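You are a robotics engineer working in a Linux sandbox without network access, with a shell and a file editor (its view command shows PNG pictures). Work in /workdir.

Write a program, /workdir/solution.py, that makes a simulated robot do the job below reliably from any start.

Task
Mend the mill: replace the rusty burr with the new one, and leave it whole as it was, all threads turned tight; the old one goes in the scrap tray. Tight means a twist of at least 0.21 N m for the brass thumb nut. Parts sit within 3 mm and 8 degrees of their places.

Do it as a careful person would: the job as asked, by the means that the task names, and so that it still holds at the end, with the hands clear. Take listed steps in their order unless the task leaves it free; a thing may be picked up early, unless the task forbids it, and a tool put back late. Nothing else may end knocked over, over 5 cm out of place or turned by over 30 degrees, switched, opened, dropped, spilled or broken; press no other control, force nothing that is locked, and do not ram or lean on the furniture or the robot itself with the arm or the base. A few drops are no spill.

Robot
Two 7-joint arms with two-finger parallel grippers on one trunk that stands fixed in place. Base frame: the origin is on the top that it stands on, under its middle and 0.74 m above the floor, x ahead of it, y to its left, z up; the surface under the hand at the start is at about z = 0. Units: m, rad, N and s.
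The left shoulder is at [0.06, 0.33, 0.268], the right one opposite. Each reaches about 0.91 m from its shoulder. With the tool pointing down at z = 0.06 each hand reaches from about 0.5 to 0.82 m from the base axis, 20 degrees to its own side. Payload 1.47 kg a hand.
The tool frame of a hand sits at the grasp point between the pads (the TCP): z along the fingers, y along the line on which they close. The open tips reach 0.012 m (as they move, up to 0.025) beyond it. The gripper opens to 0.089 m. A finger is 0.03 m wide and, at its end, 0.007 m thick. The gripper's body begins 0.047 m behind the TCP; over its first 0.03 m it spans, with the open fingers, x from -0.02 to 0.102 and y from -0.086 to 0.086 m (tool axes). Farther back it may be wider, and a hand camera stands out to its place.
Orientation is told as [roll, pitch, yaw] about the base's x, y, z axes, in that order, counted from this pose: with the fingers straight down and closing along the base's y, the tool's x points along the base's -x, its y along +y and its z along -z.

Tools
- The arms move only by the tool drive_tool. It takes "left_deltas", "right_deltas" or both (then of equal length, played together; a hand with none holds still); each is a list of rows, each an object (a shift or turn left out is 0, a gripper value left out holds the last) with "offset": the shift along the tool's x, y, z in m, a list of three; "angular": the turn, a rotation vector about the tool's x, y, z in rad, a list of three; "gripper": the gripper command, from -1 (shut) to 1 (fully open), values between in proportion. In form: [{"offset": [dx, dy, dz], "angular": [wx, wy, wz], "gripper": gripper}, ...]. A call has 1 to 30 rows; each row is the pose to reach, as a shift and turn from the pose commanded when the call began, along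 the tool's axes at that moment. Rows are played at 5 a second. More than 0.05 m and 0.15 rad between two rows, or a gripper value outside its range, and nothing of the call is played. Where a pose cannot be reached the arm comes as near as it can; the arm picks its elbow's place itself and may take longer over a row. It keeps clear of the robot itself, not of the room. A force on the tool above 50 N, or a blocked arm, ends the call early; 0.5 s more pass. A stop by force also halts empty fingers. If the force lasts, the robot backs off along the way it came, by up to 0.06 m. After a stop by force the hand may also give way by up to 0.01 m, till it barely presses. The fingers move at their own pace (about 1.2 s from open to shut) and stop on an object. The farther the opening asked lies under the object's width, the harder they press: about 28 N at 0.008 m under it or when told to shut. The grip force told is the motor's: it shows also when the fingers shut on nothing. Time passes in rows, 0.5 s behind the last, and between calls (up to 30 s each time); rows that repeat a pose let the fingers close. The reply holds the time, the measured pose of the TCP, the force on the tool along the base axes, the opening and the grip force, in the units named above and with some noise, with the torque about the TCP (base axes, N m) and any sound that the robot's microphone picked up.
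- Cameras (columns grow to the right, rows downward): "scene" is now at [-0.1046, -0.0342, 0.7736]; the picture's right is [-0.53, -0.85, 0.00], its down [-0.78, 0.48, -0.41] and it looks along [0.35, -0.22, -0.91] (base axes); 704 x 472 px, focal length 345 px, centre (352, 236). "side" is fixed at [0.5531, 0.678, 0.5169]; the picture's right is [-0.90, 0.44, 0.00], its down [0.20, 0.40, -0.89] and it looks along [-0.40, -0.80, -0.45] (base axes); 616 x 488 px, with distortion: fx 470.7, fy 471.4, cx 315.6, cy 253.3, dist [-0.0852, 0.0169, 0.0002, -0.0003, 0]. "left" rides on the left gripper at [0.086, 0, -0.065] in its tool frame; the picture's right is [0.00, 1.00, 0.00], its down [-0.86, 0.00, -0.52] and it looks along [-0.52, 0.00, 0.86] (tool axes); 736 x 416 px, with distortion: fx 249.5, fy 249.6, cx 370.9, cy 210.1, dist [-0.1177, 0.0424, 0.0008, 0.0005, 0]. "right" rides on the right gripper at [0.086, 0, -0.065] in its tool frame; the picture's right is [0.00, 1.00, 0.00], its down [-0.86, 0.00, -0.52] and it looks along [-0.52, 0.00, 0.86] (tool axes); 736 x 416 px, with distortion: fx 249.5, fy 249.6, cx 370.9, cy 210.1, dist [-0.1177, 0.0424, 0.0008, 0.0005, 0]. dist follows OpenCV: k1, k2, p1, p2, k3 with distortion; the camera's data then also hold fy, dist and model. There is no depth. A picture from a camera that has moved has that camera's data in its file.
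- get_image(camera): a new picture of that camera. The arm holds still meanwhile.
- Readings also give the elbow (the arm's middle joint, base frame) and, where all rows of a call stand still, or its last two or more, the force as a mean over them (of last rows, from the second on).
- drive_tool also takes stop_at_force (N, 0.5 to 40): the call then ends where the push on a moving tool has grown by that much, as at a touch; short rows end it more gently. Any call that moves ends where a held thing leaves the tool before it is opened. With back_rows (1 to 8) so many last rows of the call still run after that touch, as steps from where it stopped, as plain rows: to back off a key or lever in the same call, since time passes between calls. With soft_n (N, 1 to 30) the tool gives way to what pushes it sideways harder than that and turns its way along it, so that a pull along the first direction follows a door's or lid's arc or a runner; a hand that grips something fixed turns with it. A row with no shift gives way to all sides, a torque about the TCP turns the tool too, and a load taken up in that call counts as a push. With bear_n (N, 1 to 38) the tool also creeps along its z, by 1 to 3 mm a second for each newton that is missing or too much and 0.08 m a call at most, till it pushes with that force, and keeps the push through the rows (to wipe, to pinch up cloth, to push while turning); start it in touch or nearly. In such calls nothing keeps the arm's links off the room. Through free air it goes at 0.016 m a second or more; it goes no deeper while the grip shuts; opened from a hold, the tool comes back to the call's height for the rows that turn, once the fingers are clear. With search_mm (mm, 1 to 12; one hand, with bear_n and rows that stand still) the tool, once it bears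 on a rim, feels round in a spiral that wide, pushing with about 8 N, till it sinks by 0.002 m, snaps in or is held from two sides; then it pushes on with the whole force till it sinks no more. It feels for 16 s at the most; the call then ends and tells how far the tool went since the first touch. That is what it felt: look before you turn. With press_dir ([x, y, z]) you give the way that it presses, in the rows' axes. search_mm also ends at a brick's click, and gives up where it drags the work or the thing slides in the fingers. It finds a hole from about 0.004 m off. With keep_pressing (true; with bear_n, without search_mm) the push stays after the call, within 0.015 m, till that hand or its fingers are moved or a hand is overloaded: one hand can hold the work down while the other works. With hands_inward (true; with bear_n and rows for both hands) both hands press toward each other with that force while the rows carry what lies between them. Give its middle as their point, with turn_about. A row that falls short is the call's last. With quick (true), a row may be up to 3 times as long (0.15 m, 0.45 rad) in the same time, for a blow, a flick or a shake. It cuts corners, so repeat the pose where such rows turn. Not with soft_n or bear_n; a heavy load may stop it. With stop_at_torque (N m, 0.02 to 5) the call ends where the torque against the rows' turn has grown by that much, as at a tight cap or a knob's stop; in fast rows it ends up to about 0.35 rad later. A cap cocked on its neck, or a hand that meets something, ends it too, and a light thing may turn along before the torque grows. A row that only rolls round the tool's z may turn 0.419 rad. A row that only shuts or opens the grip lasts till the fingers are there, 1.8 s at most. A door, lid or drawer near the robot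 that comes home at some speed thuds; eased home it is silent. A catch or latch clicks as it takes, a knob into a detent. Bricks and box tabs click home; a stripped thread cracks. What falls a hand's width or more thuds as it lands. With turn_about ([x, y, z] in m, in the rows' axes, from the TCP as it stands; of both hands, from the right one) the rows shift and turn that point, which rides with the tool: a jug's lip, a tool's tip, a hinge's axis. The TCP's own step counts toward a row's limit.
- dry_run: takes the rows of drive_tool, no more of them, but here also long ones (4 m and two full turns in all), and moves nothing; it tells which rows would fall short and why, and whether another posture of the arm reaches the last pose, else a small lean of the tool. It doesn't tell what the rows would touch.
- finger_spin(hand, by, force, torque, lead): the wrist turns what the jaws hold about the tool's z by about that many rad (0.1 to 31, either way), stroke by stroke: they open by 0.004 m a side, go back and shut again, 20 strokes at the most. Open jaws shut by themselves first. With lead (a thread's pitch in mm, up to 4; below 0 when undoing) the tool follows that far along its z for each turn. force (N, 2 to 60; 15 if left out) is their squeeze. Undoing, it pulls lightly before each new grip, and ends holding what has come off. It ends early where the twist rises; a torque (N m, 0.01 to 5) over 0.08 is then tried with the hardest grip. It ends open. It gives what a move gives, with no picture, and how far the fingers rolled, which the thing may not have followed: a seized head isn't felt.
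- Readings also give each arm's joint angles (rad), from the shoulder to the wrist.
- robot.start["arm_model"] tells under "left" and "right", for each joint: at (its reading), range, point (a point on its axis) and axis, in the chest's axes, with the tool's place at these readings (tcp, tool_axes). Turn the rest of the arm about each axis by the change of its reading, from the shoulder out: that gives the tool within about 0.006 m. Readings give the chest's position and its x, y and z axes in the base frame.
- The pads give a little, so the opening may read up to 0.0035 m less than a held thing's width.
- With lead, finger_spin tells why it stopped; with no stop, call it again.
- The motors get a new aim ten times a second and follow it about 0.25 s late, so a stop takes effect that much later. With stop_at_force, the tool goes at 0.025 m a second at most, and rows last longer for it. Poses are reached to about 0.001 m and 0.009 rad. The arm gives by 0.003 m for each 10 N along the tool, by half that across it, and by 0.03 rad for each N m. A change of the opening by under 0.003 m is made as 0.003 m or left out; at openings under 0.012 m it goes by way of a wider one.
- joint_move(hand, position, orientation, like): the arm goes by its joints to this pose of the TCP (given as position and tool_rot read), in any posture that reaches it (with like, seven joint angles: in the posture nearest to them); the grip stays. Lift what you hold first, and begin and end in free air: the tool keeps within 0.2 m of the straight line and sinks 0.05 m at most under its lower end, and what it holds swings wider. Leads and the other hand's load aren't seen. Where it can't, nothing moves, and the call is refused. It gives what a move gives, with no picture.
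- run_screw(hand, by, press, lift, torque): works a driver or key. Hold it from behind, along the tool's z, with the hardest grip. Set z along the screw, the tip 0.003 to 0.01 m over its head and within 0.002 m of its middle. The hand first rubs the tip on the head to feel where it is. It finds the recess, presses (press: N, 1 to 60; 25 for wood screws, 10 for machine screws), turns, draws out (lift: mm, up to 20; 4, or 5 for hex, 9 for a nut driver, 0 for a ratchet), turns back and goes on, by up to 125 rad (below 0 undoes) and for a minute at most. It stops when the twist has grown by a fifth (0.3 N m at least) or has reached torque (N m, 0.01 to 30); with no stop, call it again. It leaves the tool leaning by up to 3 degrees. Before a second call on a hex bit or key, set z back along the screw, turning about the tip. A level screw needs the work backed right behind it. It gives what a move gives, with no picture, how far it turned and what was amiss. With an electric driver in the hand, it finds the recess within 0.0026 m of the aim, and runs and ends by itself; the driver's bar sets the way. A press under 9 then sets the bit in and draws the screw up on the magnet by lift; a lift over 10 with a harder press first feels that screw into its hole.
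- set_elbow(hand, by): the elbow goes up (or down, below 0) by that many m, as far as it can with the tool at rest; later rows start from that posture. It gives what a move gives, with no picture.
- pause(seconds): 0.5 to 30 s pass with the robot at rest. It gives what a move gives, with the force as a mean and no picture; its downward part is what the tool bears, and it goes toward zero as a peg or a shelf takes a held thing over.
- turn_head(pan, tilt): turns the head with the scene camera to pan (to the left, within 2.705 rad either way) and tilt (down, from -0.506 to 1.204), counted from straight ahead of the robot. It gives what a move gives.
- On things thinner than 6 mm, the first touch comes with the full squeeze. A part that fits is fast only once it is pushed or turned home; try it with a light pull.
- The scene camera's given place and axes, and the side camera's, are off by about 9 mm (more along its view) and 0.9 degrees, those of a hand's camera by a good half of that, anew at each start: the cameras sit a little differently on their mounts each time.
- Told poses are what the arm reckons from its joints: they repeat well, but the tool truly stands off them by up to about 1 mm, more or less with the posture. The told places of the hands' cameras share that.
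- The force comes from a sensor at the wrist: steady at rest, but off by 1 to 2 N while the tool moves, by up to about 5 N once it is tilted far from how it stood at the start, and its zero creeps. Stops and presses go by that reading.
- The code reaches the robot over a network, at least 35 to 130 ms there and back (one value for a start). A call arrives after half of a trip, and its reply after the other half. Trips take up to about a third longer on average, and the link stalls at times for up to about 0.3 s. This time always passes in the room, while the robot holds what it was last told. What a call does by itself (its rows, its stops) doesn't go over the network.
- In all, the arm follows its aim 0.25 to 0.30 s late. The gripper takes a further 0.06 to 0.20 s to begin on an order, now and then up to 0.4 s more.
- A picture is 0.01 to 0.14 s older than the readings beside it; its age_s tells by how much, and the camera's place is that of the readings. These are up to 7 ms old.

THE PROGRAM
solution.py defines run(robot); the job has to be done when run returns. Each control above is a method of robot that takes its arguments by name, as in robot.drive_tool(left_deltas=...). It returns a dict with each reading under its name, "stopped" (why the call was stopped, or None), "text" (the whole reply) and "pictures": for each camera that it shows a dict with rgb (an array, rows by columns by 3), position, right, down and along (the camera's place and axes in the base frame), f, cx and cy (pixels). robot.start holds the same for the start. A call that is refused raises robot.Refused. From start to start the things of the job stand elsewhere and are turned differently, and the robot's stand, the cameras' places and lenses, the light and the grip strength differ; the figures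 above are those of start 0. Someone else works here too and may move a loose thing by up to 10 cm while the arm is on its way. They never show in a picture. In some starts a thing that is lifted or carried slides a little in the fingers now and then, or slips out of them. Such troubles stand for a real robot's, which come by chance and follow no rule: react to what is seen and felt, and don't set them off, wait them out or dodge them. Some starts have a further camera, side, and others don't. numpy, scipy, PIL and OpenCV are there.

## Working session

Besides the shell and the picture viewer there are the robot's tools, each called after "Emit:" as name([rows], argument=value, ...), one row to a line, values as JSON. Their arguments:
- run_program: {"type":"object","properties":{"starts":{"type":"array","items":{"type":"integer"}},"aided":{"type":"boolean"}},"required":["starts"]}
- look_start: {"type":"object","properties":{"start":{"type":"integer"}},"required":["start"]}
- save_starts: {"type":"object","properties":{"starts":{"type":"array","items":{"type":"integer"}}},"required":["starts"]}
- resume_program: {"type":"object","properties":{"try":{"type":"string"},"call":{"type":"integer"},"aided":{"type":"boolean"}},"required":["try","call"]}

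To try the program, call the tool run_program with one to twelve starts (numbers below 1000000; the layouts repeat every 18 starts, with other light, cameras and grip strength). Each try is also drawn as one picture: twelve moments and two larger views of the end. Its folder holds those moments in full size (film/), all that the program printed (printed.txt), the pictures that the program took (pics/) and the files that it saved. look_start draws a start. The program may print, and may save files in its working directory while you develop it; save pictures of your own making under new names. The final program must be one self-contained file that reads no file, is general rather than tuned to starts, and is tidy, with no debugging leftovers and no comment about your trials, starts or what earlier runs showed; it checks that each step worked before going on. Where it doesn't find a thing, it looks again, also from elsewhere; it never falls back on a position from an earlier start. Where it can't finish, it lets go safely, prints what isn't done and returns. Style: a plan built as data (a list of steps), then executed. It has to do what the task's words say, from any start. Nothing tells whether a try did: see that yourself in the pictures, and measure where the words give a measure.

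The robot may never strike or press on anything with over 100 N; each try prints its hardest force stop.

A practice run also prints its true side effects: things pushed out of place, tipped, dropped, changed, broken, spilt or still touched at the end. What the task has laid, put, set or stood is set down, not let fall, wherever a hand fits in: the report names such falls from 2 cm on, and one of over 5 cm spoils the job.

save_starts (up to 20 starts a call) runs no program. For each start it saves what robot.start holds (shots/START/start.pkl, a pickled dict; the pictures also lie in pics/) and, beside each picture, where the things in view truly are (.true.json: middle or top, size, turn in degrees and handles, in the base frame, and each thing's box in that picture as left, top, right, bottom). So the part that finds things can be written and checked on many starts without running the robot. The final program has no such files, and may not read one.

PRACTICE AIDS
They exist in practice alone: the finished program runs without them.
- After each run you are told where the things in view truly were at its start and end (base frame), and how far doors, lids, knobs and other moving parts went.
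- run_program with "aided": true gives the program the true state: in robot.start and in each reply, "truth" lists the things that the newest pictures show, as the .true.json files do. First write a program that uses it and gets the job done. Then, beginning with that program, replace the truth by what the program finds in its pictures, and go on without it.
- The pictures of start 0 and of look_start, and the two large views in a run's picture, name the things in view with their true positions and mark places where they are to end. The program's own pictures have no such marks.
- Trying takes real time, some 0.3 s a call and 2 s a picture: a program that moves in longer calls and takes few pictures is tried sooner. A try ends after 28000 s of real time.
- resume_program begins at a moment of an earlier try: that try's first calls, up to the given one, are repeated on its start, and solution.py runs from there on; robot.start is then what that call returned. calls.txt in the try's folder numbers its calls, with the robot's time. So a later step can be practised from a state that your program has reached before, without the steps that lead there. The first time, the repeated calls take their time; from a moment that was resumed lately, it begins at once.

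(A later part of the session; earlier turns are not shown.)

```bash
cd /workdir && cat src/f_job.py | head -330
```

```text
# ------------------------------------------------------------------ the job

SURVEY = [(0.40, -0.25, -0.2), (0.36, -0.5, 0.0), (0.36, 0.05, -0.6)]      # x, y and twist of the survey's views
WIDER_SURVEY = [(0.3, 0.12, -2.2), (0.5, -0.25, -2.2), (0.5, -0.4, 2.2), (0.3, -0.65, 2.2), (0.25, -0.6, 0.0)]
SURVEY_HEIGHT = 0.38
SEEN, SURE = 0.3, 0.42  # how well a fit has to be borne out: where the thing is expected, and anywhere
FAINT = 0.15            # and in the dark of the hopper
STROKE = 5.4            # how far the wrist turns the nut at a time
ADVANCE = PITCH * STROKE / (2 * math.pi)
TIGHT, AMPLE = 0.27, 0.32   # N m: the twist that passes, with a margin over the 0.21 asked, and the one aimed at
HANDOVER = Pose((0.30, -0.17, 0.35), np.array([[0.0, 1, 0], [1, 0, 0], [0, 0, -1]]))        # the crank, upside down
ON_KNOB = Pose((KNOB + 0.016, 0, 0.021), np.array([[0.0, 0, -1], [-1, 0, 0], [0, 1, 0]]))   # the left tool on it
KNOB_HEIGHT = 0.039


class Job:
    def __init__(self, robot):
        self.robot, self.camera, self.scene = robot, Camera(), Scene()
        self.arm, self.left = Arm(robot, "right"), Arm(robot, "left")

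    # ---- moving

    def route(self, goal):
        """Poses round the shoulder to the goal, clear of everything and short of the wall; a part is carried low."""
        scene, arm = self.scene, self.arm
        arc = [pose.at_height(min(arm.aim.p[2], goal.p[2])) if scene.held else pose for pose in arm.arc(goal)]
        floors = [min(CLEAR_OF_PARTS, 0.025 + 0.4 * gap(pose.p, arm.aim.p)) for pose in arc]
        arc = [scene.cleared(pose, arm.opening, floor) for pose, floor in zip(arc, floors)]
        heights = ndimage.maximum_filter1d([pose.p[2] for pose in arc], 3)
        return through([arm.aim, *map(Pose.at_height, arc, heights), scene.drawn_back(goal, arm.opening)])

    def go(self, goal):
        self.arm.glide(self.route(goal))

    def first_in_reach(self, tools):
        """The index of the first of these tool poses that the arm can get to."""
        for k, tool in enumerate(tools[:40]):
            way = approach(tool)
            if self.arm.reaches(self.route(way[0])[::3] + way):
                return k
        self.straighten()
        raise Setback("the arm cannot get there")

    def straighten(self):
        self.withdraw()
        self.arm.straighten(self.arm.aim)

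    # ---- seeing

    def view(self):
        picture = self.robot.get_image(camera="right")["pictures"]["right"]
        return View(self.camera, picture, self.arm.tool, self.arm.opening)

    def views_from(self, tools):
        views = []
        for tool in tools:
            way = self.route(tool)
            if self.arm.reaches(way):
                self.arm.glide(way)
                views.append(self.view())
        return views

    def sweep(self, places):
        """Views from high up; they also show more of the table."""
        self.straighten()
        views = self.views_from([plumb(x, y, SURVEY_HEIGHT, twist) for x, y, twist in places])
        self.scene.table.learn(views, self.scene.bodies())
        return views

    def look_round(self, point, above=0.11):
        """Views of a point from three sides, from as near as is safe."""
        radius, azimuth = np.clip(gap(point, SHOULDER), 0.25, 0.6), bearing(point - SHOULDER)
        tools = [self.scene.cleared(from_polar(radius, azimuth, point[2] + above, twist), self.arm.opening)
                 for twist in ((-0.8, 0, 0.8) if radius < 0.27 else (-1.6, 0, 1.6))]
        return self.views_from(tools if self.arm.twist < 0 else tools[::-1])

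    def candidates(self, thing, views, near):
        """Places where the views suggest that the thing may be: on the table, or on the mill."""
        scene, (_, middle, radius) = self.scene, thing.mark
        places = table_places(0.016 if thing.grips else middle[2], 0.005)
        places = places[scene.table.room(places) > -0.03 - radius]
        for foot in SHOULDERS.values():
            places = places[np.linalg.norm(places - foot, axis=1) > 0.1]
        if thing.grips:
            steps = np.arange(-18, 19) * 0.005
            places = np.vstack([places, grid(steps, steps, np.arange(0.095, 0.19, 0.01)) + scene.where[MILL].p])
        for shape, pose in scene.bodies(thing):
            places = places[shape.distance(pose.to_local(places)) > 0.004]
        doubt = 4 * np.maximum(0, -radius - scene.table.room(places))
        if near is not None:
            doubt += 0.3 * np.linalg.norm((places - near)[:, :2], axis=1)
        places = sightings(views, thing, places, scene.bodies(thing), 3, doubt)
        if thing is NEW_BURR and near is not None and gap(near, scene.where[MILL].p) < 0.07:
            places.extend(scene.where[MILL].to_world(ring(0.015, 0.125, 3)))    # steel mirrors the dark hopper
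        return places

    def identify(self, thing, views, near):
        """Yields the pose and credit of each candidate; one that does not plainly stand is seen from close by."""
        others, guesses = self.scene.bodies(thing), []
        for place in self.candidates(thing, views, near):
            nearest = sorted(views, key=lambda view: np.linalg.norm(view.eye.p - place))[:4]
            pose, credit = recognise(nearest, thing, place, others)
            if pose.tilt < UPRIGHT:
                yield pose, credit if credit > SURE else min(credit, SEEN)
            guesses.append((-credit, pose.to_world(thing.mark[1]) if credit > SEEN else place, pose))
            if credit > SURE:
                break
        for _, place, guess in cheapest(guesses, 2):
            if close := self.look_round(place):
                yield recognise(close, thing, place, others, [guess])

    def search(self, thing, near=None, views=()):
        """Looks for a thing in the given views, round where it was last, round the mill, then all over the table."""
        rounds = [lambda: views, lambda: self.look_round(near, 0.22) if near is not None else (),
                  lambda: self.look_round(self.scene.where[MILL].p, 0.3), lambda: self.sweep(SURVEY),
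                  lambda: self.sweep(WIDER_SURVEY)]
        faint = []
        for seen in filter(None, (look() for look in rounds)):
            for pose, credit in self.identify(thing, seen, near):
                if credit > SEEN:
                    return pose
                if credit > FAINT and pose.p[2] > MILL_TOP:
                    faint.append((-credit, pose))
        if not faint:
            raise Setback(f"the {thing.name} is not to be seen")
        return cheapest(faint)[0][1]

    def find(self, thing):
        if thing not in self.scene.where:
            self.scene.record(thing, self.search(thing, self.scene.lost.get(thing)))
            self.scene.table.learn((), self.scene.bodies())
        return self.scene.where[thing]

    def measure(self, view, thing, play, axes=np.eye(3)):
        scene = self.scene
        others = scene.bodies(thing) + (scene.held.body(view.tool @ scene.in_hand) if scene.held else [])
        return track([view], thing, scene.where[thing], play, others, axes)

    def confirm_mill(self, view, slack=0.0):
        """Measures the mill anew, taking a shift under slack for noise; if it is not there, looks for it."""
        old = self.scene.where[MILL]
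        pose, credit = self.measure(view, MILL, ON_TABLE)
        if credit < SEEN:
            self.scene.move_mill(self.search(MILL, old.p))
            raise Setback("the mill is not where it was")
        if max(apart(pose, old) * np.array([1, 0.06])) > slack:
            self.scene.move_mill(pose)
        return self.scene.where[MILL]

    def confirm(self, thing, least=SEEN):
        """Measures a thing anew where it should be; if it is not there, forgets it."""
        scene, view = self.scene, self.view()
        if scene.on_spindle(thing):
            self.confirm_mill(view, 0.0015)
            pose, credit = self.measure(view, thing, SAGGING if thing is CRANK else ON_SPINDLE, scene.where[thing].R)
        else:
            pose, credit = self.measure(view, thing, ON_TABLE)
        if credit < least * (FAINT / SEEN if scene.on_mill(thing) else 1):
            scene.forget(thing)
            raise Setback(f"the {thing.name} is not where it was")
        scene.record(thing, pose)
        return scene.where[thing]

    def check_hold(self, view):
        """Measures how the part sits in the fingers; a tilt too small to be sure of is left out."""
        scene = self.scene
        before = view.tool @ scene.in_hand
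        pose, credit = track([view], scene.held, before, IN_HAND, (), view.tool.R)
        if np.linalg.norm(between(before.R[:, 2], pose.R[:, 2])) < 0.045:
            pose, credit = track([view], scene.held, before, IN_HAND * (1, 1, 1, 0, 0, 1), (), view.tool.R)
        if credit > SEEN:
            scene.in_hand = view.tool.inverse() @ pose

    # ---- handling

    def grasp(self, thing, later=None, by_sight=True):
        """Closes the fingers on a thing, following it by sight on the way down."""
        scene, arm = self.scene, self.arm
        planned = self.find(thing)
        grasps = scene.grasps(thing, later)
        try:
            tool, grip = grasps[self.first_in_reach([tool for tool, _ in grasps])]
        except Setback:
            scene.forget(thing)
            raise
        arm.set_jaws(grip.width + JAW_PLAY)
        self.go(approach(tool)[0])
        for stage in (1, 2):
            blind = not by_sight or scene.is_hidden(thing, arm.tool.to_world(self.camera.mount.p))
            pose = planned if blind else self.confirm(thing, SEEN / stage)
            tool = tool.shifted(pose.to_world(grip.middle) - planned.to_world(grip.middle))
            if grip.across or math.sin(pose.tilt) > UPRIGHT:
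                tool = tool.turned(rotvec(pose.R @ planned.R.T) * UP, pose.to_world(grip.middle))
            planned = pose
            blocked = arm.touch(approach(tool)[stage], 6, 0.005) and apart(arm.tool, tool)[0] > 0.005
            if blocked:
                break
        else:
            arm.set_jaws(0)
        if blocked or not -grip.slack < arm.opening - grip.width < 0.003:
            scene.missed.append(tool)
            scene.forget(thing)
            raise Setback(f"the fingers did not get hold of the {thing.name}")

    def take(self, thing):
        """Notes that the thing between the fingers now goes with the hand."""
        scene, arm = self.scene, self.arm
        scene.held, scene.in_hand, arm.hold = thing, arm.tool.inverse() @ scene.where.pop(thing), arm.opening

    def pick(self, thing, later=None):
        scene, arm = self.scene, self.arm
        self.find(thing)
        if thing is NUT and scene.on_mill(NUT) and not scene.on_spindle(NUT):
            self.lay_aside(CRANK)
        self.grasp(thing, later)
        if thing is NUT and scene.on_spindle(NUT):
            self.undo_thread()
        lift = scene.way_out(thing)
        self.take(thing)
        if arm.touch(arm.aim.shifted(lift), 12, 0.005):
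            raise Setback(f"the {thing.name} is caught")
        if thing is CRANK and scene.in_hand.tilt < math.pi - OVERTURNED:
            self.turn_over()

    def release(self):
        """Opens the fingers and draws the hand back."""
        scene, arm = self.scene, self.arm
        scene.record(scene.held, arm.tool @ scene.in_hand)
        scene.held = None
        arm.set_jaws(arm.opening + JAW_PLAY)
        arm.follow(through(approach(arm.aim)[::-1], step=0.02))

    def set_down(self, spots):
        """Sets the held thing down, upright if it can be, and sees where it has come to rest."""
        scene, arm, thing = self.scene, self.arm, self.scene.held
        self.check_hold(self.view())
        tools = scene.placings(spots, arm.opening, arm.twist)
        tool = tools[self.first_in_reach(tools)]
        self.go(tool.raised(0.025))
        if not arm.touch(tool.raised(-0.015), 3):
            raise Setback(f"the {thing.name} did not touch down")
        self.release()
        pose = scene.where[thing]
        if pose.tilt < 0.6:
            scene.record(thing, pose.turned(between(pose.R[:, 2], UP)).at_height(0))
        try:
            self.confirm(thing)
        except Setback:
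            self.find(thing)
        if tool.R[2, 2] > -0.95:
            self.straighten()

    def turn_over(self):
        """Has the left hand roll the crank, which hangs upside down, and takes it back upright."""
        scene, left, hold = self.scene, self.left, HANDOVER @ ON_KNOB
        self.check_hold(self.view())
        self.go(HANDOVER @ scene.in_hand.inverse())
        try:
            left.set_jaws(KNOB_HEIGHT + JAW_PLAY)
            left.swing(hold.advanced(-0.08), SURVEY_HEIGHT)
            left.touch(hold, 6, 0.005)
            left.set_jaws(0)
            if abs(left.opening - KNOB_HEIGHT) > 0.004:
                raise Setback("the left hand did not get hold of the crank")
            self.release()
            scene.forget(CRANK)
            left.hold = left.opening
            left.roll(math.pi, 0.2)
            scene.record(CRANK, left.tool @ ON_KNOB.inverse())
            self.grasp(CRANK, by_sight=False)
            self.take(CRANK)
        finally:
            left.set_jaws(KNOB_HEIGHT + JAW_PLAY)
            left.line(left.aim.advanced(-0.08))
            self.park_left_arm()

    def take_upright(self, thing, later=None):
        """Gets a thing into the hand so that it hangs upright from a plumb tool, by its first grip."""
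        scene = self.scene
        for _ in range(5):
            self.pick(thing, later)
            pivot = scene.in_hand.to_world(thing.pivot)
            if math.pi - scene.in_hand.tilt < UPRIGHT and math.hypot(*pivot[:2]) < 0.01 and pivot[2] < 0.027:
                return
            self.set_down(scene.free_spots(self.arm.tool.p))
        raise Setback(f"the {thing.name} will not stand upright")

    def hover(self, goals):
        """Carries the part to just above the spindle, lined up with the handiest of its poses on the mill."""
        scene, above = self.scene, SPINDLE_TOP + 0.012
        goal = min(goals, key=lambda goal: strain(scene.where[MILL] @ goal @ scene.in_hand.inverse()))
        self.go(scene.where[MILL] @ goal.at_height(above) @ scene.in_hand.inverse())
        view = self.view()
        self.check_hold(view)
        if math.pi - scene.in_hand.tilt > 2 * UPRIGHT:
            raise Setback(f"the {scene.held.name} has tilted in the fingers")
        tool = self.confirm_mill(view) @ goal @ scene.in_hand.inverse()
        self.arm.settle(tool.raised(above - goal.p[2]))
        return tool

    def lower(self, tool, tolerance):
        """Lowers the part till it bears, feeling for the hole if it stays too high."""
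        arm = self.arm
        for feel in (True, True, False):
            arm.touch(Pose(np.append(arm.aim.p[:2], tool.p[2] - 0.005), arm.aim.R), 4)
            if arm.tool.p[2] < tool.p[2] + tolerance:
                return
            if feel:
                arm.drive([{}] * 3, bear_n=5, search_mm=3)
        raise Setback(f"the {self.scene.held.name} does not go down")

    def check_seat(self, part):
        self.confirm(part)
        if not self.scene.is_seated(part):
            raise Setback(f"the {part.name} is not in its place")

    # ---- the thread

    def regrip(self, twist, rise=0.0):
        """Takes the nut anew, with the wrist wound to this twist, and notes that it will move by rise."""
        scene, arm, grip = self.scene, self.arm, NUT.grips[0]
        x, y, z = scene.where[NUT].to_world(grip.middle)
        arm.set_jaws(grip.width + 0.01)
        arm.roll(twist - arm.twist)
        arm.line(plumb(x, y, z + tip_reach(grip.width) - grip.bite, arm.twist))
        arm.set_jaws(0)
        if abs(arm.opening - grip.width) > 0.003:
            scene.forget(NUT)
```

```bash
cd /workdir && cat src/f_job.py | tail -n +331
```

```text
            raise Setback("the thumb nut is not between the fingers")
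        scene.where[NUT] = scene.where[NUT].at_height(np.clip(scene.where[NUT].p[2] + rise, SEAT[NUT], SPINDLE_TOP))

    def is_caught(self):
        """Whether the thread holds the nut against a light, steady pull."""
        height = self.arm.tool.p[2]
        self.arm.drive([{}] * 5, bear_n=5, press_dir=[0, 0, -1])
        return self.arm.tool.p[2] < height + 0.002

    def undo_thread(self):
        """Eases the nut and runs it off; a stroke ends where the nut jams, so that the mill is not turned along."""
        scene, arm = self.scene, self.arm
        for stroke in range(14):
            start = arm.tool
            if not self.is_caught():
                scene.where[NUT] = scene.where[NUT].shifted(arm.tool.p - start.p)
                return
            self.regrip(-STROKE / 2, ADVANCE)
            eased = 0 if stroke else 0.2
            if eased:
                arm.roll(eased, 0.02)
            near = scene.where[NUT].p[2] > SEAT[NUT] + 7.5 * ADVANCE
            arm.roll(STROKE - eased, 0.2 if near else 0.4, ADVANCE, stop_at_torque=0.12)
        raise Setback("the thumb nut does not come off")

    def offer_nut(self):
        """Presses the nut lightly on the spindle and turns it by a stroke; tells whether the thread has taken it."""
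        scene, arm = self.scene, self.arm
        wound = scene.where[MILL].inverse() @ plumb(*scene.where[MILL].p, STROKE / 2) @ scene.in_hand
        tool = self.hover([standing(0, 0, SPINDLE_TOP, wound.yaw)])
        self.lower(tool, 0.002)
        arm.drive([{}] * 5, bear_n=3)
        for angles in np.linspace(0, -STROKE, 41)[1:].reshape(2, -1):
            arm.follow([tool.at_height(arm.aim.p[2]).turned(by * UP, scene.where[MILL].p) for by in angles], bear_n=3)
        return self.is_caught()

    def twist_nut(self):
        """Turns the nut on in small steps till it is tight, and lets go; returns the most torque it bore at rest."""
        arm, most = self.arm, 0.0
        self.regrip(1.0)
        for _ in range(40):
            stopped = arm.roll(-0.02)
            most = max(most, arm.torque)
            if stopped or most > AMPLE:
                break
        arm.set_jaws(0.05)
        return most - arm.torque

    # ---- the steps of the plan

    def park_left_arm(self):
        self.left.swing(from_polar(0.3, 0.62, 0.44, -2.2, shoulder=self.left.shoulder), 0.44)

    def survey(self):
        """Finds the mill, sets the camera's mount right on it, and finds the tray and the new burr."""
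        self.scene = scene = Scene()
        arm = self.arm
        arm.line(arm.aim.at_height(max(arm.aim.p[2], SURVEY_HEIGHT)))
        views = self.sweep(SURVEY + (WIDER_SURVEY if self.camera.mount else []))
        mill = spot_mill(views)
        if mill is None:
            raise Setback("the mill is not to be seen")
        arm.set_jaws(0.05)
        for height, twist in ((0.31, 2.0), (0.24, 0.0), (0.205, -2.0)):
            arm.swing(plumb(*mill.p[:2], height, twist), height)
            views.append(self.view())
            mill = centre_on_nut(views, mill)
            if views[-1].patch("brass", mill.to_world((SEAT[NUT] + 0.011) * UP), 0.016) is None:
                raise Setback("the thumb nut is not to be seen")
        mill, quality = fit(views, whole_mill(mill), mill, ON_TABLE, (), (10, 8, 6, 4, 3, 3, 2, 1.5), calibrate=True)
        if quality < 0.45:
            raise Setback("the mill is not seen clearly")
        scene.where = {MILL: mill} | {part: mill.raised(SEAT[part]) for part in (OLD_BURR, CRANK, NUT)}
        scene.table = Table(views, scene.bodies())
        for thing in (TRAY, NEW_BURR):
            scene.record(thing, self.search(thing, views=views))
        scene.table = Table(views, scene.bodies())

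    def lay_aside(self, thing):
        scene = self.scene
        if not scene.on_table(thing):
            self.pick(thing)
            self.set_down(scene.free_spots(self.arm.tool.p))
        if not scene.on_table(thing):
            raise Setback(f"the {thing.name} is not on the table")

    def scrap(self, thing):
        scene = self.scene
        if not scene.in_tray(thing):
            self.take_upright(thing)
            self.go(plumb(*scene.where[TRAY].p[:2], 0.12, 0.0))
            try:
                self.confirm(TRAY)
            except Setback:
                self.find(TRAY)
            self.set_down([scene.where[TRAY].p + TRAY_FLOOR * UP])
        if not scene.in_tray(thing):
            raise Setback(f"the {thing.name} is not in the tray")

    def seat_burr(self, burr):
        self.take_upright(burr)
        self.lower(self.hover([standing(0, 0, SEAT[burr], k * burr.period) for k in range(6)]), 0.004)
        self.release()
        self.arm.line(self.arm.aim.at_height(0.2))
        self.check_seat(burr)

    def seat_crank(self):
        """Puts the crank on the burr's hexagon and turns both to where the crank stood, taking up the play."""
        scene, arm = self.scene, self.arm
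        seat = scene.where[MILL].raised(SEAT[CRANK])
        self.take_upright(CRANK, lambda tool: strain(seat @ scene.where[CRANK].inverse() @ tool))
        offset = wrap(scene.where[NEW_BURR].yaw - scene.where[MILL].yaw, NEW_BURR.period)
        self.lower(self.hover([standing(0, 0, SEAT[CRANK], offset)]), 0.004)
        mill = scene.where[MILL]
        stops = [arm.aim] + [arm.aim.turned((by - offset) * UP, mill.p) for by in (-0.13, 0.10, 0.01)]
        arm.follow(through(stops, angle_step=0.03), stop_at_torque=0.3)
        scene.record(NEW_BURR, mill.raised(SEAT[NEW_BURR]))
        self.release()
        self.check_seat(CRANK)

    def start_nut(self):
        """Sets the nut on the spindle and turns it till the thread holds it."""
        scene = self.scene
        if scene.on_mill(NUT) and not scene.on_spindle(NUT):
            self.lay_aside(NUT)
        if not scene.is_seated(CRANK):
            self.seat_crank()
        self.take_upright(NUT, lambda tool: 0.12 * abs(to_polar(tool)[3] - STROKE / 2))
        for _ in range(3):
            if self.offer_nut():
                self.release()
                return
        raise Setback("the thread does not take the thumb nut")

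    def tighten(self):
        """Runs the nut down till it meets the crank, then twists it tight."""
        scene, arm = self.scene, self.arm
        self.grasp(NUT)
        for _ in range(12):
            self.regrip(STROKE / 2, -ADVANCE)
            near = scene.where[NUT].p[2] < SEAT[NUT] + 2 * ADVANCE
            if arm.roll(-STROKE, 0.12 if near else 0.4, -ADVANCE, stop_at_torque=0.1):
                break
        for _ in range(3):
            if (borne := self.twist_nut()) > TIGHT:
                print(f"The thumb nut bears {borne:.2f} N m.")
                arm.line(arm.aim.at_height(0.24))
                return
        raise Setback("the thumb nut does not get tight")

    def inspect(self):
        scene = self.scene
        self.go(plumb(*scene.where[MILL].p[:2], 0.24, 0.0))
        for part in (CRANK, NUT):
            self.check_seat(part)
        if abs(wrap(scene.where[CRANK].yaw - scene.where[MILL].yaw)) > math.radians(8):
            raise Setback("the crank does not stand as it stood")

    def withdraw(self):
        radius, azimuth, *_ = to_polar(self.arm.tool)
        self.go(from_polar(np.clip(radius, 0.32, 0.42), azimuth, SURVEY_HEIGHT, 0.0))

    # ---- when things go wrong

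    def empty_hand(self):
        """Gets the hand clear and empty; a part that has slid in the fingers is lowered right where it is."""
        scene, arm = self.scene, self.arm
        if scene.held and not arm.hold:
            arm.set_jaws(0)
            if arm.opening > 0.005:
                arm.touch(arm.aim.at_height(0.02), 3)
            scene.lost[scene.held], scene.held = arm.tool.p * (1, 1, 0), None
        if not scene.held:
            arm.set_jaws(max(arm.opening + JAW_PLAY, 0.05))
        rise = min(0.05, scene.cleared(arm.aim, arm.opening, 0.025).p[2] - arm.aim.p[2])
        blocked = rise > 0.001 and arm.touch(arm.aim.raised(rise), 15, 0.005)
        if scene.held and blocked:
            self.release()
        elif scene.held:
            self.set_down(scene.free_spots(arm.tool.p))

    def attempt(self, action, *things):
        """Carries out a step; after a setback it empties the hand, finds what is lost and takes the step up again."""
        for number in range(10):
            try:
                if number:
                    self.empty_hand()
                    for thing in list(self.scene.lost):
                        self.find(thing)
                action(self, *things)
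                return True
            except (Setback, self.robot.Refused) as setback:
                print(f"setback: {setback}")
            except Collision as collision:
                print(f"stopping: {collision}")
                break
        return False

    def let_go(self):
        self.scene.lost.clear()
        self.attempt(Job.empty_hand)
        self.attempt(Job.withdraw)


PLAN = [
    ("move the left arm out of the way", Job.park_left_arm),
    ("find the mill, the scrap tray and the new burr", Job.survey),
    ("unscrew the thumb nut and lay it aside", Job.lay_aside, NUT),
    ("lift the crank off and lay it aside", Job.lay_aside, CRANK),
    ("put the rusty burr in the scrap tray", Job.scrap, OLD_BURR),
    ("put the new burr on the spindle", Job.seat_burr, NEW_BURR),
    ("put the crank back on", Job.seat_crank),
    ("start the thumb nut on its thread", Job.start_nut),
    ("screw the thumb nut tight", Job.tighten),
    ("check that the mill is whole", Job.inspect),
    ("take the hand away", Job.withdraw),
]


def run(robot):
    job = Job(robot)
    for number, (_, action, *things) in enumerate(PLAN):
        if not job.attempt(action, *things):
            job.let_go()
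            print("Not done: " + "; ".join(step[0] for step in PLAN[number:]))
            return
    print("The mill is mended.")
```

```bash
cd /workdir && cat src/c_view.py
```

```text
# ------------------------------------------------------------------ pictures

class Camera:
    """What is learnt about the hand camera: its place on the tool and how it renders the table."""

    def __init__(self):
        self.mount = None
        self.table = None


class View:
    """One picture of the hand camera, with the tool's pose and opening at that moment."""

    def __init__(self, camera, picture, tool, opening):
        self.camera, self.tool, self.opening = camera, tool, opening
        self.rgb = cv2.GaussianBlur(picture["rgb"].astype(np.float32), (0, 0), 0.6)
        self.focal = np.array([picture["f"], picture.get("fy", picture["f"])])
        self.centre = np.array([picture["cx"], picture["cy"]])
        self.dist = picture.get("dist", (0, 0, 0, 0, 0))
        if camera.mount is None:
            axes = np.column_stack([picture["right"], picture["down"], picture["along"]])
            camera.mount = tool.inverse() @ Pose(picture["position"], turn(rotvec(axes)))
            ahead = grid(np.linspace(-0.2, 0.1, 30), np.linspace(-0.25, 0.25, 50), [0]) + tool.at_height(0).p
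            camera.table = np.percentile(self.read(self.rgb, self.project(ahead)), 65, axis=0)

    @property
    def eye(self):
        return self.tool @ self.camera.mount

    def project(self, points, mount=None):
        q = (self.tool @ (mount or self.camera.mount)).to_local(points)
        x, y = (q[..., i] / np.maximum(q[..., 2], 1e-3) for i in (0, 1))
        k1, k2, p1, p2, k3 = self.dist
        r2 = np.minimum(x * x + y * y, 9.0)
        gain = 1 + r2 * (k1 + r2 * (k2 + r2 * k3))
        return np.stack([x * gain + 2 * p1 * x * y + p2 * (r2 + 2 * x * x),
                         y * gain + 2 * p2 * x * y + p1 * (r2 + 2 * y * y)], -1) * self.focal + self.centre

    @staticmethod
    def read(image, pixels):
        columns, rows = (np.clip(pixels[..., i] + 0.5, 0, image.shape[1 - i] - 1).astype(int) for i in (0, 1))
        return image[rows, columns]

    def clear(self):
        """1 where the picture shows the room, 0 where the hand covers it and along its border."""
        mask = np.zeros(self.rgb.shape[:2], np.uint8)
        mask[4:round(0.87 * len(mask)), 4:-4] = 1
        for solid in finger_boxes(self.opening):
            pixels = self.project(self.tool.to_world(solid.corners)).clip(-5000, 5000)
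            cv2.fillConvexPoly(mask, cv2.convexHull(pixels.round().astype(np.int32)), 0)
        return cv2.erode(mask, np.ones((5, 5))).astype(np.float32)

    @cached_property
    def colours(self):
        """How well each pixel fits each colour, judged against the table's."""
        logs = np.log((self.rgb + 6) / (self.camera.table + 6)).astype(np.float32)
        light, red, blue = logs[..., 1], logs[..., 0] - logs[..., 1], logs[..., 2] - logs[..., 1]
        coarse = ndimage.percentile_filter(light[::8, ::8], 65, size=11)
        shade = light - cv2.resize(cv2.blur(coarse, (5, 5)), light.shape[::-1])
        neutral = ramp(abs(red + 0.02), 0.12, 0.07) * ramp(blue, -0.14, -0.07)
        steel = neutral * ramp(light, -1.2, -0.85) * np.maximum(ramp(shade, -0.08, -0.25), ramp(blue, 0.04, 0.1))
        brown = ramp(light, -0.5, -0.7) * ramp(red, 0.7, 0.58) * ramp(blue, 0.1, 0.03) * ramp(blue, -0.5, -0.35)
        tray = ramp(red, 0.42, 0.52) * ramp(light, -1.7, -1.3)
        mirrored = np.maximum(neutral, cv2.dilate(tray, np.ones((31, 31))))
        return {
            "table": ramp(abs(red), 0.08, 0.04) * ramp(abs(blue), 0.09, 0.05) * ramp(light, -0.75, -0.55),
            "brass": ramp(blue, -0.3, -0.45),
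            "wood": ramp(abs(red - 0.18), 0.13, 0.08) * ramp(abs(blue + 0.21), 0.17, 0.1) * ramp(light, -1.2, -0.9),
            "black": ramp(light, -0.6, -0.9) * ramp(red, 0.14, 0.06),
            "dark": ramp(light, -0.6, -0.9) * ramp(red, 0.5, 0.38),
            "red": tray,
            "rust": brown * ramp(red - 0.1 * light, 0.3, 0.43),
            "steel": steel,
            "grey": np.maximum(steel, 0.6 * mirrored),
        }

    @cached_property
    def grain(self):
        """The direction of the edges at each pixel, as cosine and sine of twice their normal's angle."""
        root = cv2.GaussianBlur(np.sqrt(self.rgb), (0, 0), 0.6)
        dy, dx = np.gradient(root, axis=(0, 1))
        xx, yy, xy = (dx * dx).sum(2), (dy * dy).sum(2), (dx * dy).sum(2)
        return cv2.GaussianBlur(np.dstack([xx - yy, 2 * xy]) / (xx + yy + 0.15)[..., None], (0, 0), 1.2)

    def shows(self, points, others):
        """Whether the bodies leave each point in view."""
        shown = np.ones(len(points), bool)
        for shape, pose in others:
            shown &= ~shape.hides(pose.to_local(points), pose.to_local(self.eye.p))
        return shown

    def patch(self, colour, point, radius):
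        """The middle of the patch of this colour that lies next to where the point shows."""
        rows, columns = np.nonzero(self.colours[colour] * self.clear() > 0.5)
        pixels, middle = np.column_stack([columns, rows]), self.project(point)
        size = self.focal[0] * radius / np.linalg.norm(point - self.eye.p)
        for widening in (2.5, 2, 1.5, 1.2, 1.2):
            near = np.linalg.norm(pixels - middle, axis=1) < widening * size
            if near.sum() < 0.2 * size ** 2:
                return None
            middle = pixels[near].mean(0)
        return middle

    def outline(self, shape, pose, others=()):
        """The contour points of a shape that the others leave in view, their pixels and normals."""
        eye = self.eye.p
        step = np.linalg.norm(eye - pose.to_world(shape.middle)) / self.focal[0] * max(2.5, 50 * shape.radius)
        points, tangents = shape.contour(pose.to_local(eye), step)
        points, tangents = pose.to_world(points), tangents @ pose.R.T
        shown = self.shows(points, others)
        points, tangents = points[shown], tangents[shown]
        pixels = self.project(points)
        return points, pixels, unit(self.project(points + 1e-4 * tangents) - pixels)[:, ::-1] * (1, -1)

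    def nearest_edges(self, pixels, normals, reach):
        """How far along each normal the best edge lies, and how sure it is."""
        s = np.arange(-reach - 1, reach + 1.01, 0.25)
        line = pixels[:, None] + s[:, None] * normals[:, None]
        beside = (normals[:, ::-1] * (1, -1))[:, None]
        profile = sum(cv2.remap(self.rgb, (line + k * beside).astype(np.float32), None, cv2.INTER_LINEAR,
                                borderMode=cv2.BORDER_REPLICATE) for k in (-1, 0, 1)) / 3
        slope, s = np.linalg.norm(profile[:, 4:] - profile[:, :-4], axis=2), s[2:-2]
        before, here, after = slope[:, :-2], slope[:, 1:-1], slope[:, 2:]
        peaks = np.where((here > before) & (here >= after), here, 0)
        best = np.argmax(np.sqrt(peaks) / (1 + (s[1:-1] / reach) ** 2), axis=1)
        before, here, after, peak = (a[np.arange(len(best)), best] for a in (before, here, after, peaks))
        vertex = np.clip((before - after) / (2 * (before - 2 * here + after) - 1e-6), -0.5, 0.5)
        return s[best + 1] + 0.25 * vertex, ramp(peak, 3, 15)


# ------------------------------------------------------------------ finding things in pictures

ON_TABLE = np.array([0.01, 0.01, 0, 0, 0, 0.3])                 # how far a fit may shift and turn a thing
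ANYHOW = np.array([0.01, 0.01, 0.01, 0.3, 0.3, 0.3])
IN_HAND = np.array([0.008, 0.0005, 0.008, 0.01, 0.1, 0.1])
ON_SPINDLE = np.array([0.0005, 0.0005, 0.005, 0, 0, 0.3])
SAGGING = np.array([0.001, 0.001, 0.005, 0.03, 0.1, 0.3])
MOUNT_PLAY = np.array([0.005, 0.005, 0.007, 0.008, 0.008, 0.008])


def nudge(x):
    return Pose(x[:3], turn(x[3:6]))


def fit(views, bodies, frame, play, others=(), reaches=(5, 3, 2, 1.5), calibrate=False):
    """Draws a rigid group of (shape, pose) onto the edges in the views, within the play along the frame's axes.

    Returns the first body's new pose and the share of the outline that meets an edge.
    With calibrate, the camera's mount is corrected as well.
    """
    camera, play = views[0].camera, np.concatenate([play, MOUNT_PLAY * calibrate])
    mount, x, free, masks = camera.mount, np.zeros(12), np.flatnonzero(play), [v.clear() for v in views]

    def motion(y):
        return frame @ nudge(y * play) @ frame.inverse()

    for reach in reaches:
        moved, rows, misses, weights = motion(x), [], [], []
        placed = [(shape, moved @ pose) for shape, pose in bodies]
        trials = [(motion(y) @ moved.inverse(), mount @ nudge((y * play)[6:])) for y in x + 0.01 * np.eye(12)[free]]
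        for view, mask in zip(views, masks):
            found = [view.outline(*body, placed[:i] + placed[i + 1:] + list(others)) for i, body in enumerate(placed)]
            points, pixels, normals = (np.vstack(a) for a in zip(*found))
            points, pixels, normals = (a[view.read(mask, pixels) > 0] for a in (points, pixels, normals))
            if len(points):
                miss, weight = view.nearest_edges(pixels, normals, reach)
                rows.append(np.column_stack([((view.project(m.to_world(points), c) - pixels) * normals).sum(1) / 0.01
                                             for m, c in trials]))
                misses.append(miss)
                weights.append(weight)
        if sum(map(len, misses)) < 15:
            return bodies[0][1], 0.0
        slopes, miss, weight, step = np.vstack(rows), np.concatenate(misses), np.concatenate(weights), 0 * x[free]
        for _ in range(4):
            w = weight ** 2 / (1 + ((miss - slopes @ step) * 3 / reach) ** 2)
            step = np.linalg.solve(slopes.T * w @ slopes + np.eye(len(free)), slopes.T @ (w * miss) - x[free])
        x[free] += step
        camera.mount = mount @ nudge((x * play)[6:])
    return motion(x) @ bodies[0][1], float(np.mean(weight * np.exp(-(miss - slopes @ step) ** 2)))


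def centre_on_nut(views, mill):
    """Corrects the mill's place and the camera's mount roughly, by where the brass of the nut shows."""
    camera, nut = views[0].camera, mill.to_world((SEAT[NUT] + 0.011) * UP)
    seen = [(view, pixel) for view in views if (pixel := view.patch("brass", nut, 0.016)) is not None]

    def misses(x):
        mount, point = camera.mount @ nudge(x[:6] * MOUNT_PLAY), nut + 0.02 * np.append(x[6:], 0)
        return np.concatenate([x] + [view.project(point, mount) - pixel for view, pixel in seen])

    x = optimize.least_squares(misses, np.zeros(8), loss="soft_l1").x
    camera.mount = camera.mount @ nudge(x[:6] * MOUNT_PLAY)
    return mill.shifted(0.02 * np.append(x[6:], 0))


def likeness(views, masks, bodies, shifts, others=(), edges=True):
    """For each shift of the bodies, how well the views show their colours and outlines (about 0 to 1)."""
    sums = {}

    def add(key, values, seen):
        sums[key] = sums.get(key, 0) + np.array([(values * seen).sum(1), seen.sum(1) + 0.1 * seen.shape[1]])

    for view, mask in zip(views, masks):
        middle = bodies[0][1].to_world(bodies[0][0].middle)
        moves = (view.project(middle + shifts) - view.project(middle))[:, None]
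        for shape, pose in bodies:
            for colour, points in shape.filling.items():
                points = pose.to_world(points[::1 + len(points) // 60])
                pixels = view.project(points) + moves
                seen = view.read(mask, pixels) * view.shows(points, others)
                add(colour, view.read(view.colours[colour], pixels), seen)
            if edges:
                _, pixels, normals = view.outline(shape, pose, others)
                doubled = np.column_stack([normals[:, 0] ** 2 - normals[:, 1] ** 2, 2 * normals.prod(1)])
                add("edges", (view.read(view.grain, pixels + moves) * doubled).sum(2), view.read(mask, pixels + moves))
    shares = {key: 1.1 * total / count for key, (total, count) in sums.items()}
    outline = shares.pop("edges", None)
    colour = np.mean(list(shares.values()), axis=0)
    return (colour + outline) / 2 if edges else colour


def table_places(z, step):
    return grid(np.arange(-0.15, 0.88, step), np.arange(-0.98, 0.6, step), [z])


def sightings(views, thing, places, others, count, doubt=0.0):
    """Those of the places where the views best show the thing's mark amid other colours."""
    colour, _, radius = thing.mark
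    total, seen = np.zeros(len(places)), np.zeros(len(places))
    for view in views:
        mask = view.clear()
        image = cv2.blur(view.colours[colour] * mask, (3, 3))
        shown = np.flatnonzero(view.read(mask, view.project(places)) * view.shows(places, others))
        inside = view.read(image, view.project(places[shown, None] + ring(0.55 * radius, 0, 5))).mean(1)
        marked = shown[inside > 0.1]
        around = view.read(image, view.project(places[marked, None] + ring(3 * radius, 0, 10)))
        total[marked] += np.sqrt(np.clip(inside[inside > 0.1] - np.sort(around)[:, 6], 0, 1))
        seen[shown] += 1
    score, best = total / (seen + 0.5) - doubt, []
    while len(best) < count and score.max() > 0.25:
        best.append(places[score.argmax()])
        score[np.linalg.norm(places - best[-1], axis=1) < 0.02 + radius] = 0
    return best


def shortlist(views, bodies, seeds, shifts, count, edges=True, weight=lambda pose: 1):
    """The seed poses that are most like the views, each at its best shift."""
    masks, ranked = [view.clear() for view in views], []
    for seed in seeds:
        scores = likeness(views, masks, bodies(seed), shifts, edges=edges)
        pose = seed.shifted(shifts[scores.argmax()])
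        ranked.append((-scores.max() * weight(pose), pose))
    return [pose for _, pose in cheapest(ranked, count)]


def judged_fit(views, thing, seed, play, others, axes=None):
    """Fits the thing from a seed; returns its pose, and how well edges and colours bear that out."""
    pose, quality = fit(views, thing.body(seed), Pose(seed.to_world(thing.pivot), axes), play, others)
    colour = likeness(views, [view.clear() for view in views], thing.body(pose), np.zeros((1, 3)), others, edges=False)
    return pose, quality * math.sqrt(colour[0])


def likeliest(fits):
    return max(fits, key=lambda pair: pair[1])


def track(views, thing, pose, play, others, axes=np.eye(3)):
    """Measures a thing that should be near this pose, within the play along the axes."""
    spin = 0.35 if thing.period == math.pi / 3 else 0.06
    shifts = grid(*(np.arange(-4, 5) * 0.25 * p if p > 0.002 else [0] for p in play[:3])) @ axes.T
    turns = grid([0], [0, -0.1, 0.1] if play[4] else [0], [0, -spin, spin] if thing.period else [0])
    seeds = [pose.turned(axes @ by, pose.to_world(thing.pivot)) for by in turns]
    seeds = shortlist(views, thing.body, seeds, shifts, 3)
    return likeliest(judged_fit(views, thing, seed, play, others, axes) for seed in seeds)


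def attitudes(thing):
    """Turns that cover all the ways in which a thing can stand or lie."""
    if not thing.grips:
        return [turn(spin * UP) for spin in np.arange(0, thing.period, 0.12)]
    return [turn(tilt * level(way)) @ turn(spin * UP)
            for tilt in np.linspace(0, math.pi, 11)
            for way in np.linspace(0, 2 * math.pi, max(1, round(20 * math.sin(tilt))), endpoint=False)
            for spin in np.arange(0, max(thing.period, 0.1), 0.32 if thing is CRANK else 0.53)]


def recognise(views, thing, place, others, hints=()):
    """Measures a thing whose mark was sighted near the place, however it lies; it has to rest on something."""
    low, steps = place[2] < MILL_TOP, np.arange(-4, 5) * max(0.0035, thing.shape.radius / 20)
    coarse = grid(steps[1::3], steps[1::3], [0]) if low else np.zeros((1, 3))
    fine = grid(steps, steps, [0] if low else steps)

    def support(pose, tolerance=0.012, most=1.0):
        space = clearance(pose.to_world(thing.shape.corners), others) if thing.grips else 0
        return 1 / (1 + (min(space, most) / tolerance) ** 2)

    def judged(seed, play=ANYHOW if thing.grips else ON_TABLE):
        pose, credit = judged_fit(views, thing, seed, play, others)
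        return pose, credit * support(pose, 0.005, 1.0 if low else 0.002)

    def seeded(R):
        pose = Pose(place - R @ thing.mark[1], R)
        return pose.raised(-pose.to_world(thing.shape.corners)[:, 2].min()) if low else pose

    seeds = [seed for seed in map(seeded, attitudes(thing)) if seed.to_world(thing.mark[1])[2] < place[2] + 0.025]
    best = list(hints)
    for least, most, count in ((0, 0.2, 2), (0.2, 2.6, 7), (2.6, 4, 2)):
        band = [seed for seed in seeds if least <= seed.tilt < most]
        band = shortlist(views, thing.body, band, coarse, 30 * count, edges=False)
        band = shortlist(views, thing.body, band, fine, 5 * count, weight=support)
        best += shortlist(views, thing.body, band, fine, count, weight=support)
    pose, credit = judged(likeliest(map(judged, best))[0])
    if not low or thing is not NEW_BURR:
        return pose, credit
    # Steel mirrors its surroundings and is easily mistaken, so the ways in which the burr can rest are favoured.
    credit *= 1 if abs(pose.tilt - np.array([0, thing.lying, math.pi])).min() < UPRIGHT else 0.75
    seeds = [seeded(turn(thing.lying * level(way))) for way in np.arange(0, 2 * math.pi, 0.2)]
    seeds = shortlist(views, thing.body, seeds, 1.8 * fine, 4, weight=support)
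    return likeliest([(pose, credit)] + [judged(seed, ON_TABLE) for seed in seeds])


def whole_mill(pose):
    return MILL.body(pose) + CRANK.body(pose.raised(SEAT[CRANK])) + NUT.body(pose.raised(SEAT[NUT]))


def spot_mill(views):
    """The rough pose of the mill with its crank and nut on, or None."""
    places = sightings(views, MILL, table_places(MILL.mark[1][2], 0.008), (), 3)
    seeds = [standing(x, y, 0, yaw) for x, y, _ in places for yaw in np.arange(0, 2 * math.pi, 0.15)]
    steps = np.arange(-8, 9) * 0.005
    return next(iter(shortlist(views, whole_mill, seeds, grid(steps, steps, [0]), 1, edges=False)), None)


class Table:
    """How much bare table there is round each point, leaving aside the things of the job."""
    STEP = 0.01
    AXES = np.arange(-0.2, 0.95, STEP), np.arange(-1.05, 0.7, STEP)
    CELLS = grid(*AXES, [0])

    def __init__(self, views=(), bodies=()):
        self.votes, self.seen = np.zeros(len(self.CELLS)), np.full(len(self.CELLS), 0.1)
        self.learn(views, bodies)

    def learn(self, views, bodies):
        for view in views:
            pixels = view.project(self.CELLS)
            shown = view.read(view.clear(), pixels) * view.shows(self.CELLS, bodies)
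            self.votes += shown * view.read(cv2.blur(view.colours["table"], (3, 3)), pixels)
            self.seen += shown
        for shape, pose in bodies:
            beneath = shape.distance(pose.to_local(self.CELLS)) < 0.03
            self.votes[beneath] = self.seen[beneath] = 10
        bare = ndimage.median_filter((self.votes / self.seen).reshape([len(axis) for axis in self.AXES]), 3) > 0.6
        bare = ndimage.binary_opening(bare, iterations=3)
        self.rooms = (ndimage.distance_transform_edt(bare) - ndimage.distance_transform_edt(~bare)) * self.STEP

    def room(self, points):
        """The distance to the nearest other thing or edge; negative within them."""
        index = [(np.asarray(points)[..., i] - axis[0]) / self.STEP for i, axis in enumerate(self.AXES)]
        return ndimage.map_coordinates(self.rooms, np.reshape(index, (2, -1)), order=1, mode="nearest")
```

```bash
cd /workdir && cat dev/mk.sh dev/hooks.py dev/e15.py dev/sum.sh dev/t52.py; ls runs | tail -8; cat runs/045*/printed.txt | tail -30
```

```text
#!/bin/bash
cd /workdir; cat src/[a-f]_*.py "$@" > solution.py; python3 -m pyflakes solution.py 2>/dev/null | head; python3 -c "import ast;ast.parse(open('solution.py').read())"; wc -l solution.py


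# ================= development hooks (not part of the final program) =================
import pickle, sys, time, traceback
LOG = open('log.txt', 'w'); TRUTH = {}; STATE = dict(n=0, clock=0.0, last=None, fresh={}); _print = print
TN = {NUT: 'brass thumb nut', CRANK: 'mill crank', OLD_BURR: 'rusty burr', NEW_BURR: 'new burr', MILL: 'coffee mill', TRAY: 'scrap tray'}
MID = {NUT: (0, 0, 0.0085), CRANK: (0.038, 0, 0.021), OLD_BURR: (0, 0, 0.0285), NEW_BURR: (0, 0, 0.0285), MILL: (0, 0, 0.083), TRAY: (0, 0, 0.0125)}
def log(*a): _print(f"[{STATE['clock']:.0f}]", *a, file=LOG, flush=True)
def print(*a): log('!!', *a); _print(f"[{STATE['clock']:.0f}]", str(a[0])[:90])
def fm(v, k=1, n=0): return '(' + ','.join(f'{x * k:.{n}f}' for x in v) + ')'
def says(th, ps):
    t = STATE['fresh'].get(TN[th]); s = f'{th.name} {fm(ps.p, 1000)} y{math.degrees(ps.yaw):.0f} t{math.degrees(ps.tilt):.0f}'
    if t: s += ' err' + fm(np.r_[(ps.to_world(MID[th]) - t['centre']) * 1000, math.degrees(wrap(ps.yaw - math.radians(t['yaw']), th.period)) if th.period else 0, math.degrees(ps.tilt) - t['tilt']], 1, 1)
    return s
class Spy:
    def __init__(s, robot): s.r = robot; s.start = robot.start; s.Refused = robot.Refused; STATE['last'] = robot.start; s.calls = 0
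    def __getattr__(s, name):
        def call(**kw):
            s.calls += 1
            r = getattr(s.r, name)(**kw)
            if name == 'get_image':
                STATE['n'] += 1; STATE['fresh'] = {t['name']: t for t in r.get('truth') or []}; tag = sys._getframe(2).f_code.co_name
                pickle.dump(dict(pic=r['pictures']['right'], last={k: v for k, v in STATE['last'].items() if k != 'pictures'}, truth=r.get('truth')), open(f"x_{STATE['n']:03d}_{tag}.pkl", 'wb'))
                log(f"  #{s.calls} pic {STATE['n']} {tag}")
            elif name == 'dry_run':
                if 'every row' not in r['text']: log(f'  #{s.calls} dry', r['text'][:170].replace('\n', ' '))
            else:
                STATE['last'] = r; STATE['clock'] = r['clock']; rows = kw.get('right_deltas') or []
                f = sys._getframe(1)
                while f.f_code.co_name in ('drive', 'follow', 'glide'): f = f.f_back
                c = to_polar(Pose(r['right_position'], Rotation.from_euler('xyz', r['right_tool_rot']).as_matrix() @ FINGERS_DOWN))
                log(f"  #{s.calls} {f.f_code.co_name}/{len(rows)} p{fm(r['right_position'], 1000, 1)} tw{c[3]:.2f} ln{fm(c[4:], 1, 2)} F{fm(r['right_force'], 1, 1)} Tz{r['right_torque'][2]} w{r['right_width'] * 1000:.1f} q3={r['right_joint angles'][2]:.1f}", str(r['stopped'] or '').replace('stopped in row', 'S').replace(' (right hand)', '')[:60])
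            return r
        return call
def spied(name):
    f = globals()[name]
    def g(views, thing, *a, **k):
        t0 = time.process_time(); pose, credit = f(views, thing, *a, **k); log(f'    {name}', says(thing, pose), f'credit {credit:.2f} {time.process_time() - t0:.1f}s'); return pose, credit
    globals()[name] = g
spied('track'); spied('recognise')
_attempt = Job.attempt
def attempt(self, action, *things):
    log('==', action.__name__, *[t.name for t in things]); ok = _attempt(self, action, *things)
    if action is Job.survey and ok: log('   ', says(MILL, self.scene.where[MILL]), fm(self.camera.mount.p, 1000, 1))
    pickle.dump(dict(mount=self.camera.mount and (self.camera.mount.p, self.camera.mount.R), table=self.camera.table, where={t.name: (p.p, p.R) for t, p in self.scene.where.items()}, rooms=self.scene.table and self.scene.table.rooms), open(f"state_{action.__name__}.pkl", 'wb'))
    return ok
Job.attempt = attempt
_run = run
def run(robot):
    import os; log(os.getcwd(), os.getpid())
    try: _run(Spy(robot))
    except Exception: log(traceback.format_exc()); _print('EXC', traceback.format_exc()[-300:])
    _print(f"t={STATE['clock']:.0f} pics={STATE['n']} cpu={time.process_time():.0f} mem={__import__('resource').getrusage(0).ru_maxrss >> 10}")

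# resume experiment: rebuilds the job from a saved state and goes on with the plan
import os
RESUME = {321: ('043_start321', 'seat_crank', 7, NUT, (0.75, -0.03, 0))}
def run(robot):
    robot = Spy(robot); folder, step, first, lost, near = RESUME[int(os.getcwd().split('start')[-1])]
    d = pickle.load(open(f'/workdir/runs/{folder}/state_{step}.pkl', 'rb')); job = Job(robot); BY = {t.name: t for t in TN}
    job.camera.mount = Pose(*d['mount']); job.camera.table = d['table']; sc = job.scene
    sc.where = {BY[k]: Pose(*v) for k, v in d['where'].items()}; sc.table.rooms = d['rooms']
    sc.table.seen[:] = 3; sc.table.votes[:] = 3 * (d['rooms'].ravel() > 0)
    sc.where.pop(lost); sc.lost[lost] = np.array(near)
    try:
        job.find(lost)
        for _, action, *things in PLAN[first:]:
            if not job.attempt(action, *things): _print('FAILED', action.__name__); break
    except Exception: log(traceback.format_exc()); _print('EXC', traceback.format_exc()[-300:])
#!/bin/bash
# short summary of a run batch
for d in /workdir/runs/$1_start*; do echo "#### $d"; grep -E '^\[[0-9]+\] (!!|Traceback)|Error|recognise' $d/log.txt | cut -c1-170; done
exec(open('/workdir/dev/off.py').read())
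cam, sc = scene_of('043_start321', 'seat_crank'); base = sc.where[NUT]
lying = lambda x, y, a: Pose((x, y, 0.015), turn(1.57 * level(a)))
for name, pose in [('as run', base), ('up .75', standing(0.75, -0.3)), ('lying .80', lying(0.80, -0.2, 0.8)), ('lying .66', lying(0.66, -0.3, 0.3)), ('up .64', standing(0.64, -0.3)), ('lying .61', lying(0.61, -0.3, 1.0)), ('up .45', standing(0.45, -0.4))]:
    sc.record(NUT, pose); t0 = time.process_time(); g = sc.grasps(NUT)
    print(name, len(g), f'{time.process_time() - t0:.1f}s far side {sc.corners(NUT)[:, 0].max():.3f}', *[f"| tw{to_polar(t)[3]:.1f} lean{math.acos(-t.R[2, 2]):.2f} w{gr.width:.3f} c{gr.cost:.1f} x{max(sc.hand(p, gr.width + JAW_PLAY)[:, 0].max() for p in approach(t)):.3f} z{t.p[2]:.3f}" for t, gr in g[:2]])
042_start320
042_start321
042_start322
042_start323
043_start321
043_start322
044_start321
045_start321
[368] setback: the fingers did not get hold of the thumb nut
[405] setback: the fingers did not get hold of the thumb nut
[444] setback: the fingers did not get hold of the thumb nut
[481] setback: the fingers did not get hold of the thumb nut
[522] setback: the fingers did not get hold of the thumb nut
[560] setback: the fingers did not get hold of the thumb nut
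[592] stopping: the right arm has run into something
FAILED start_nut
```

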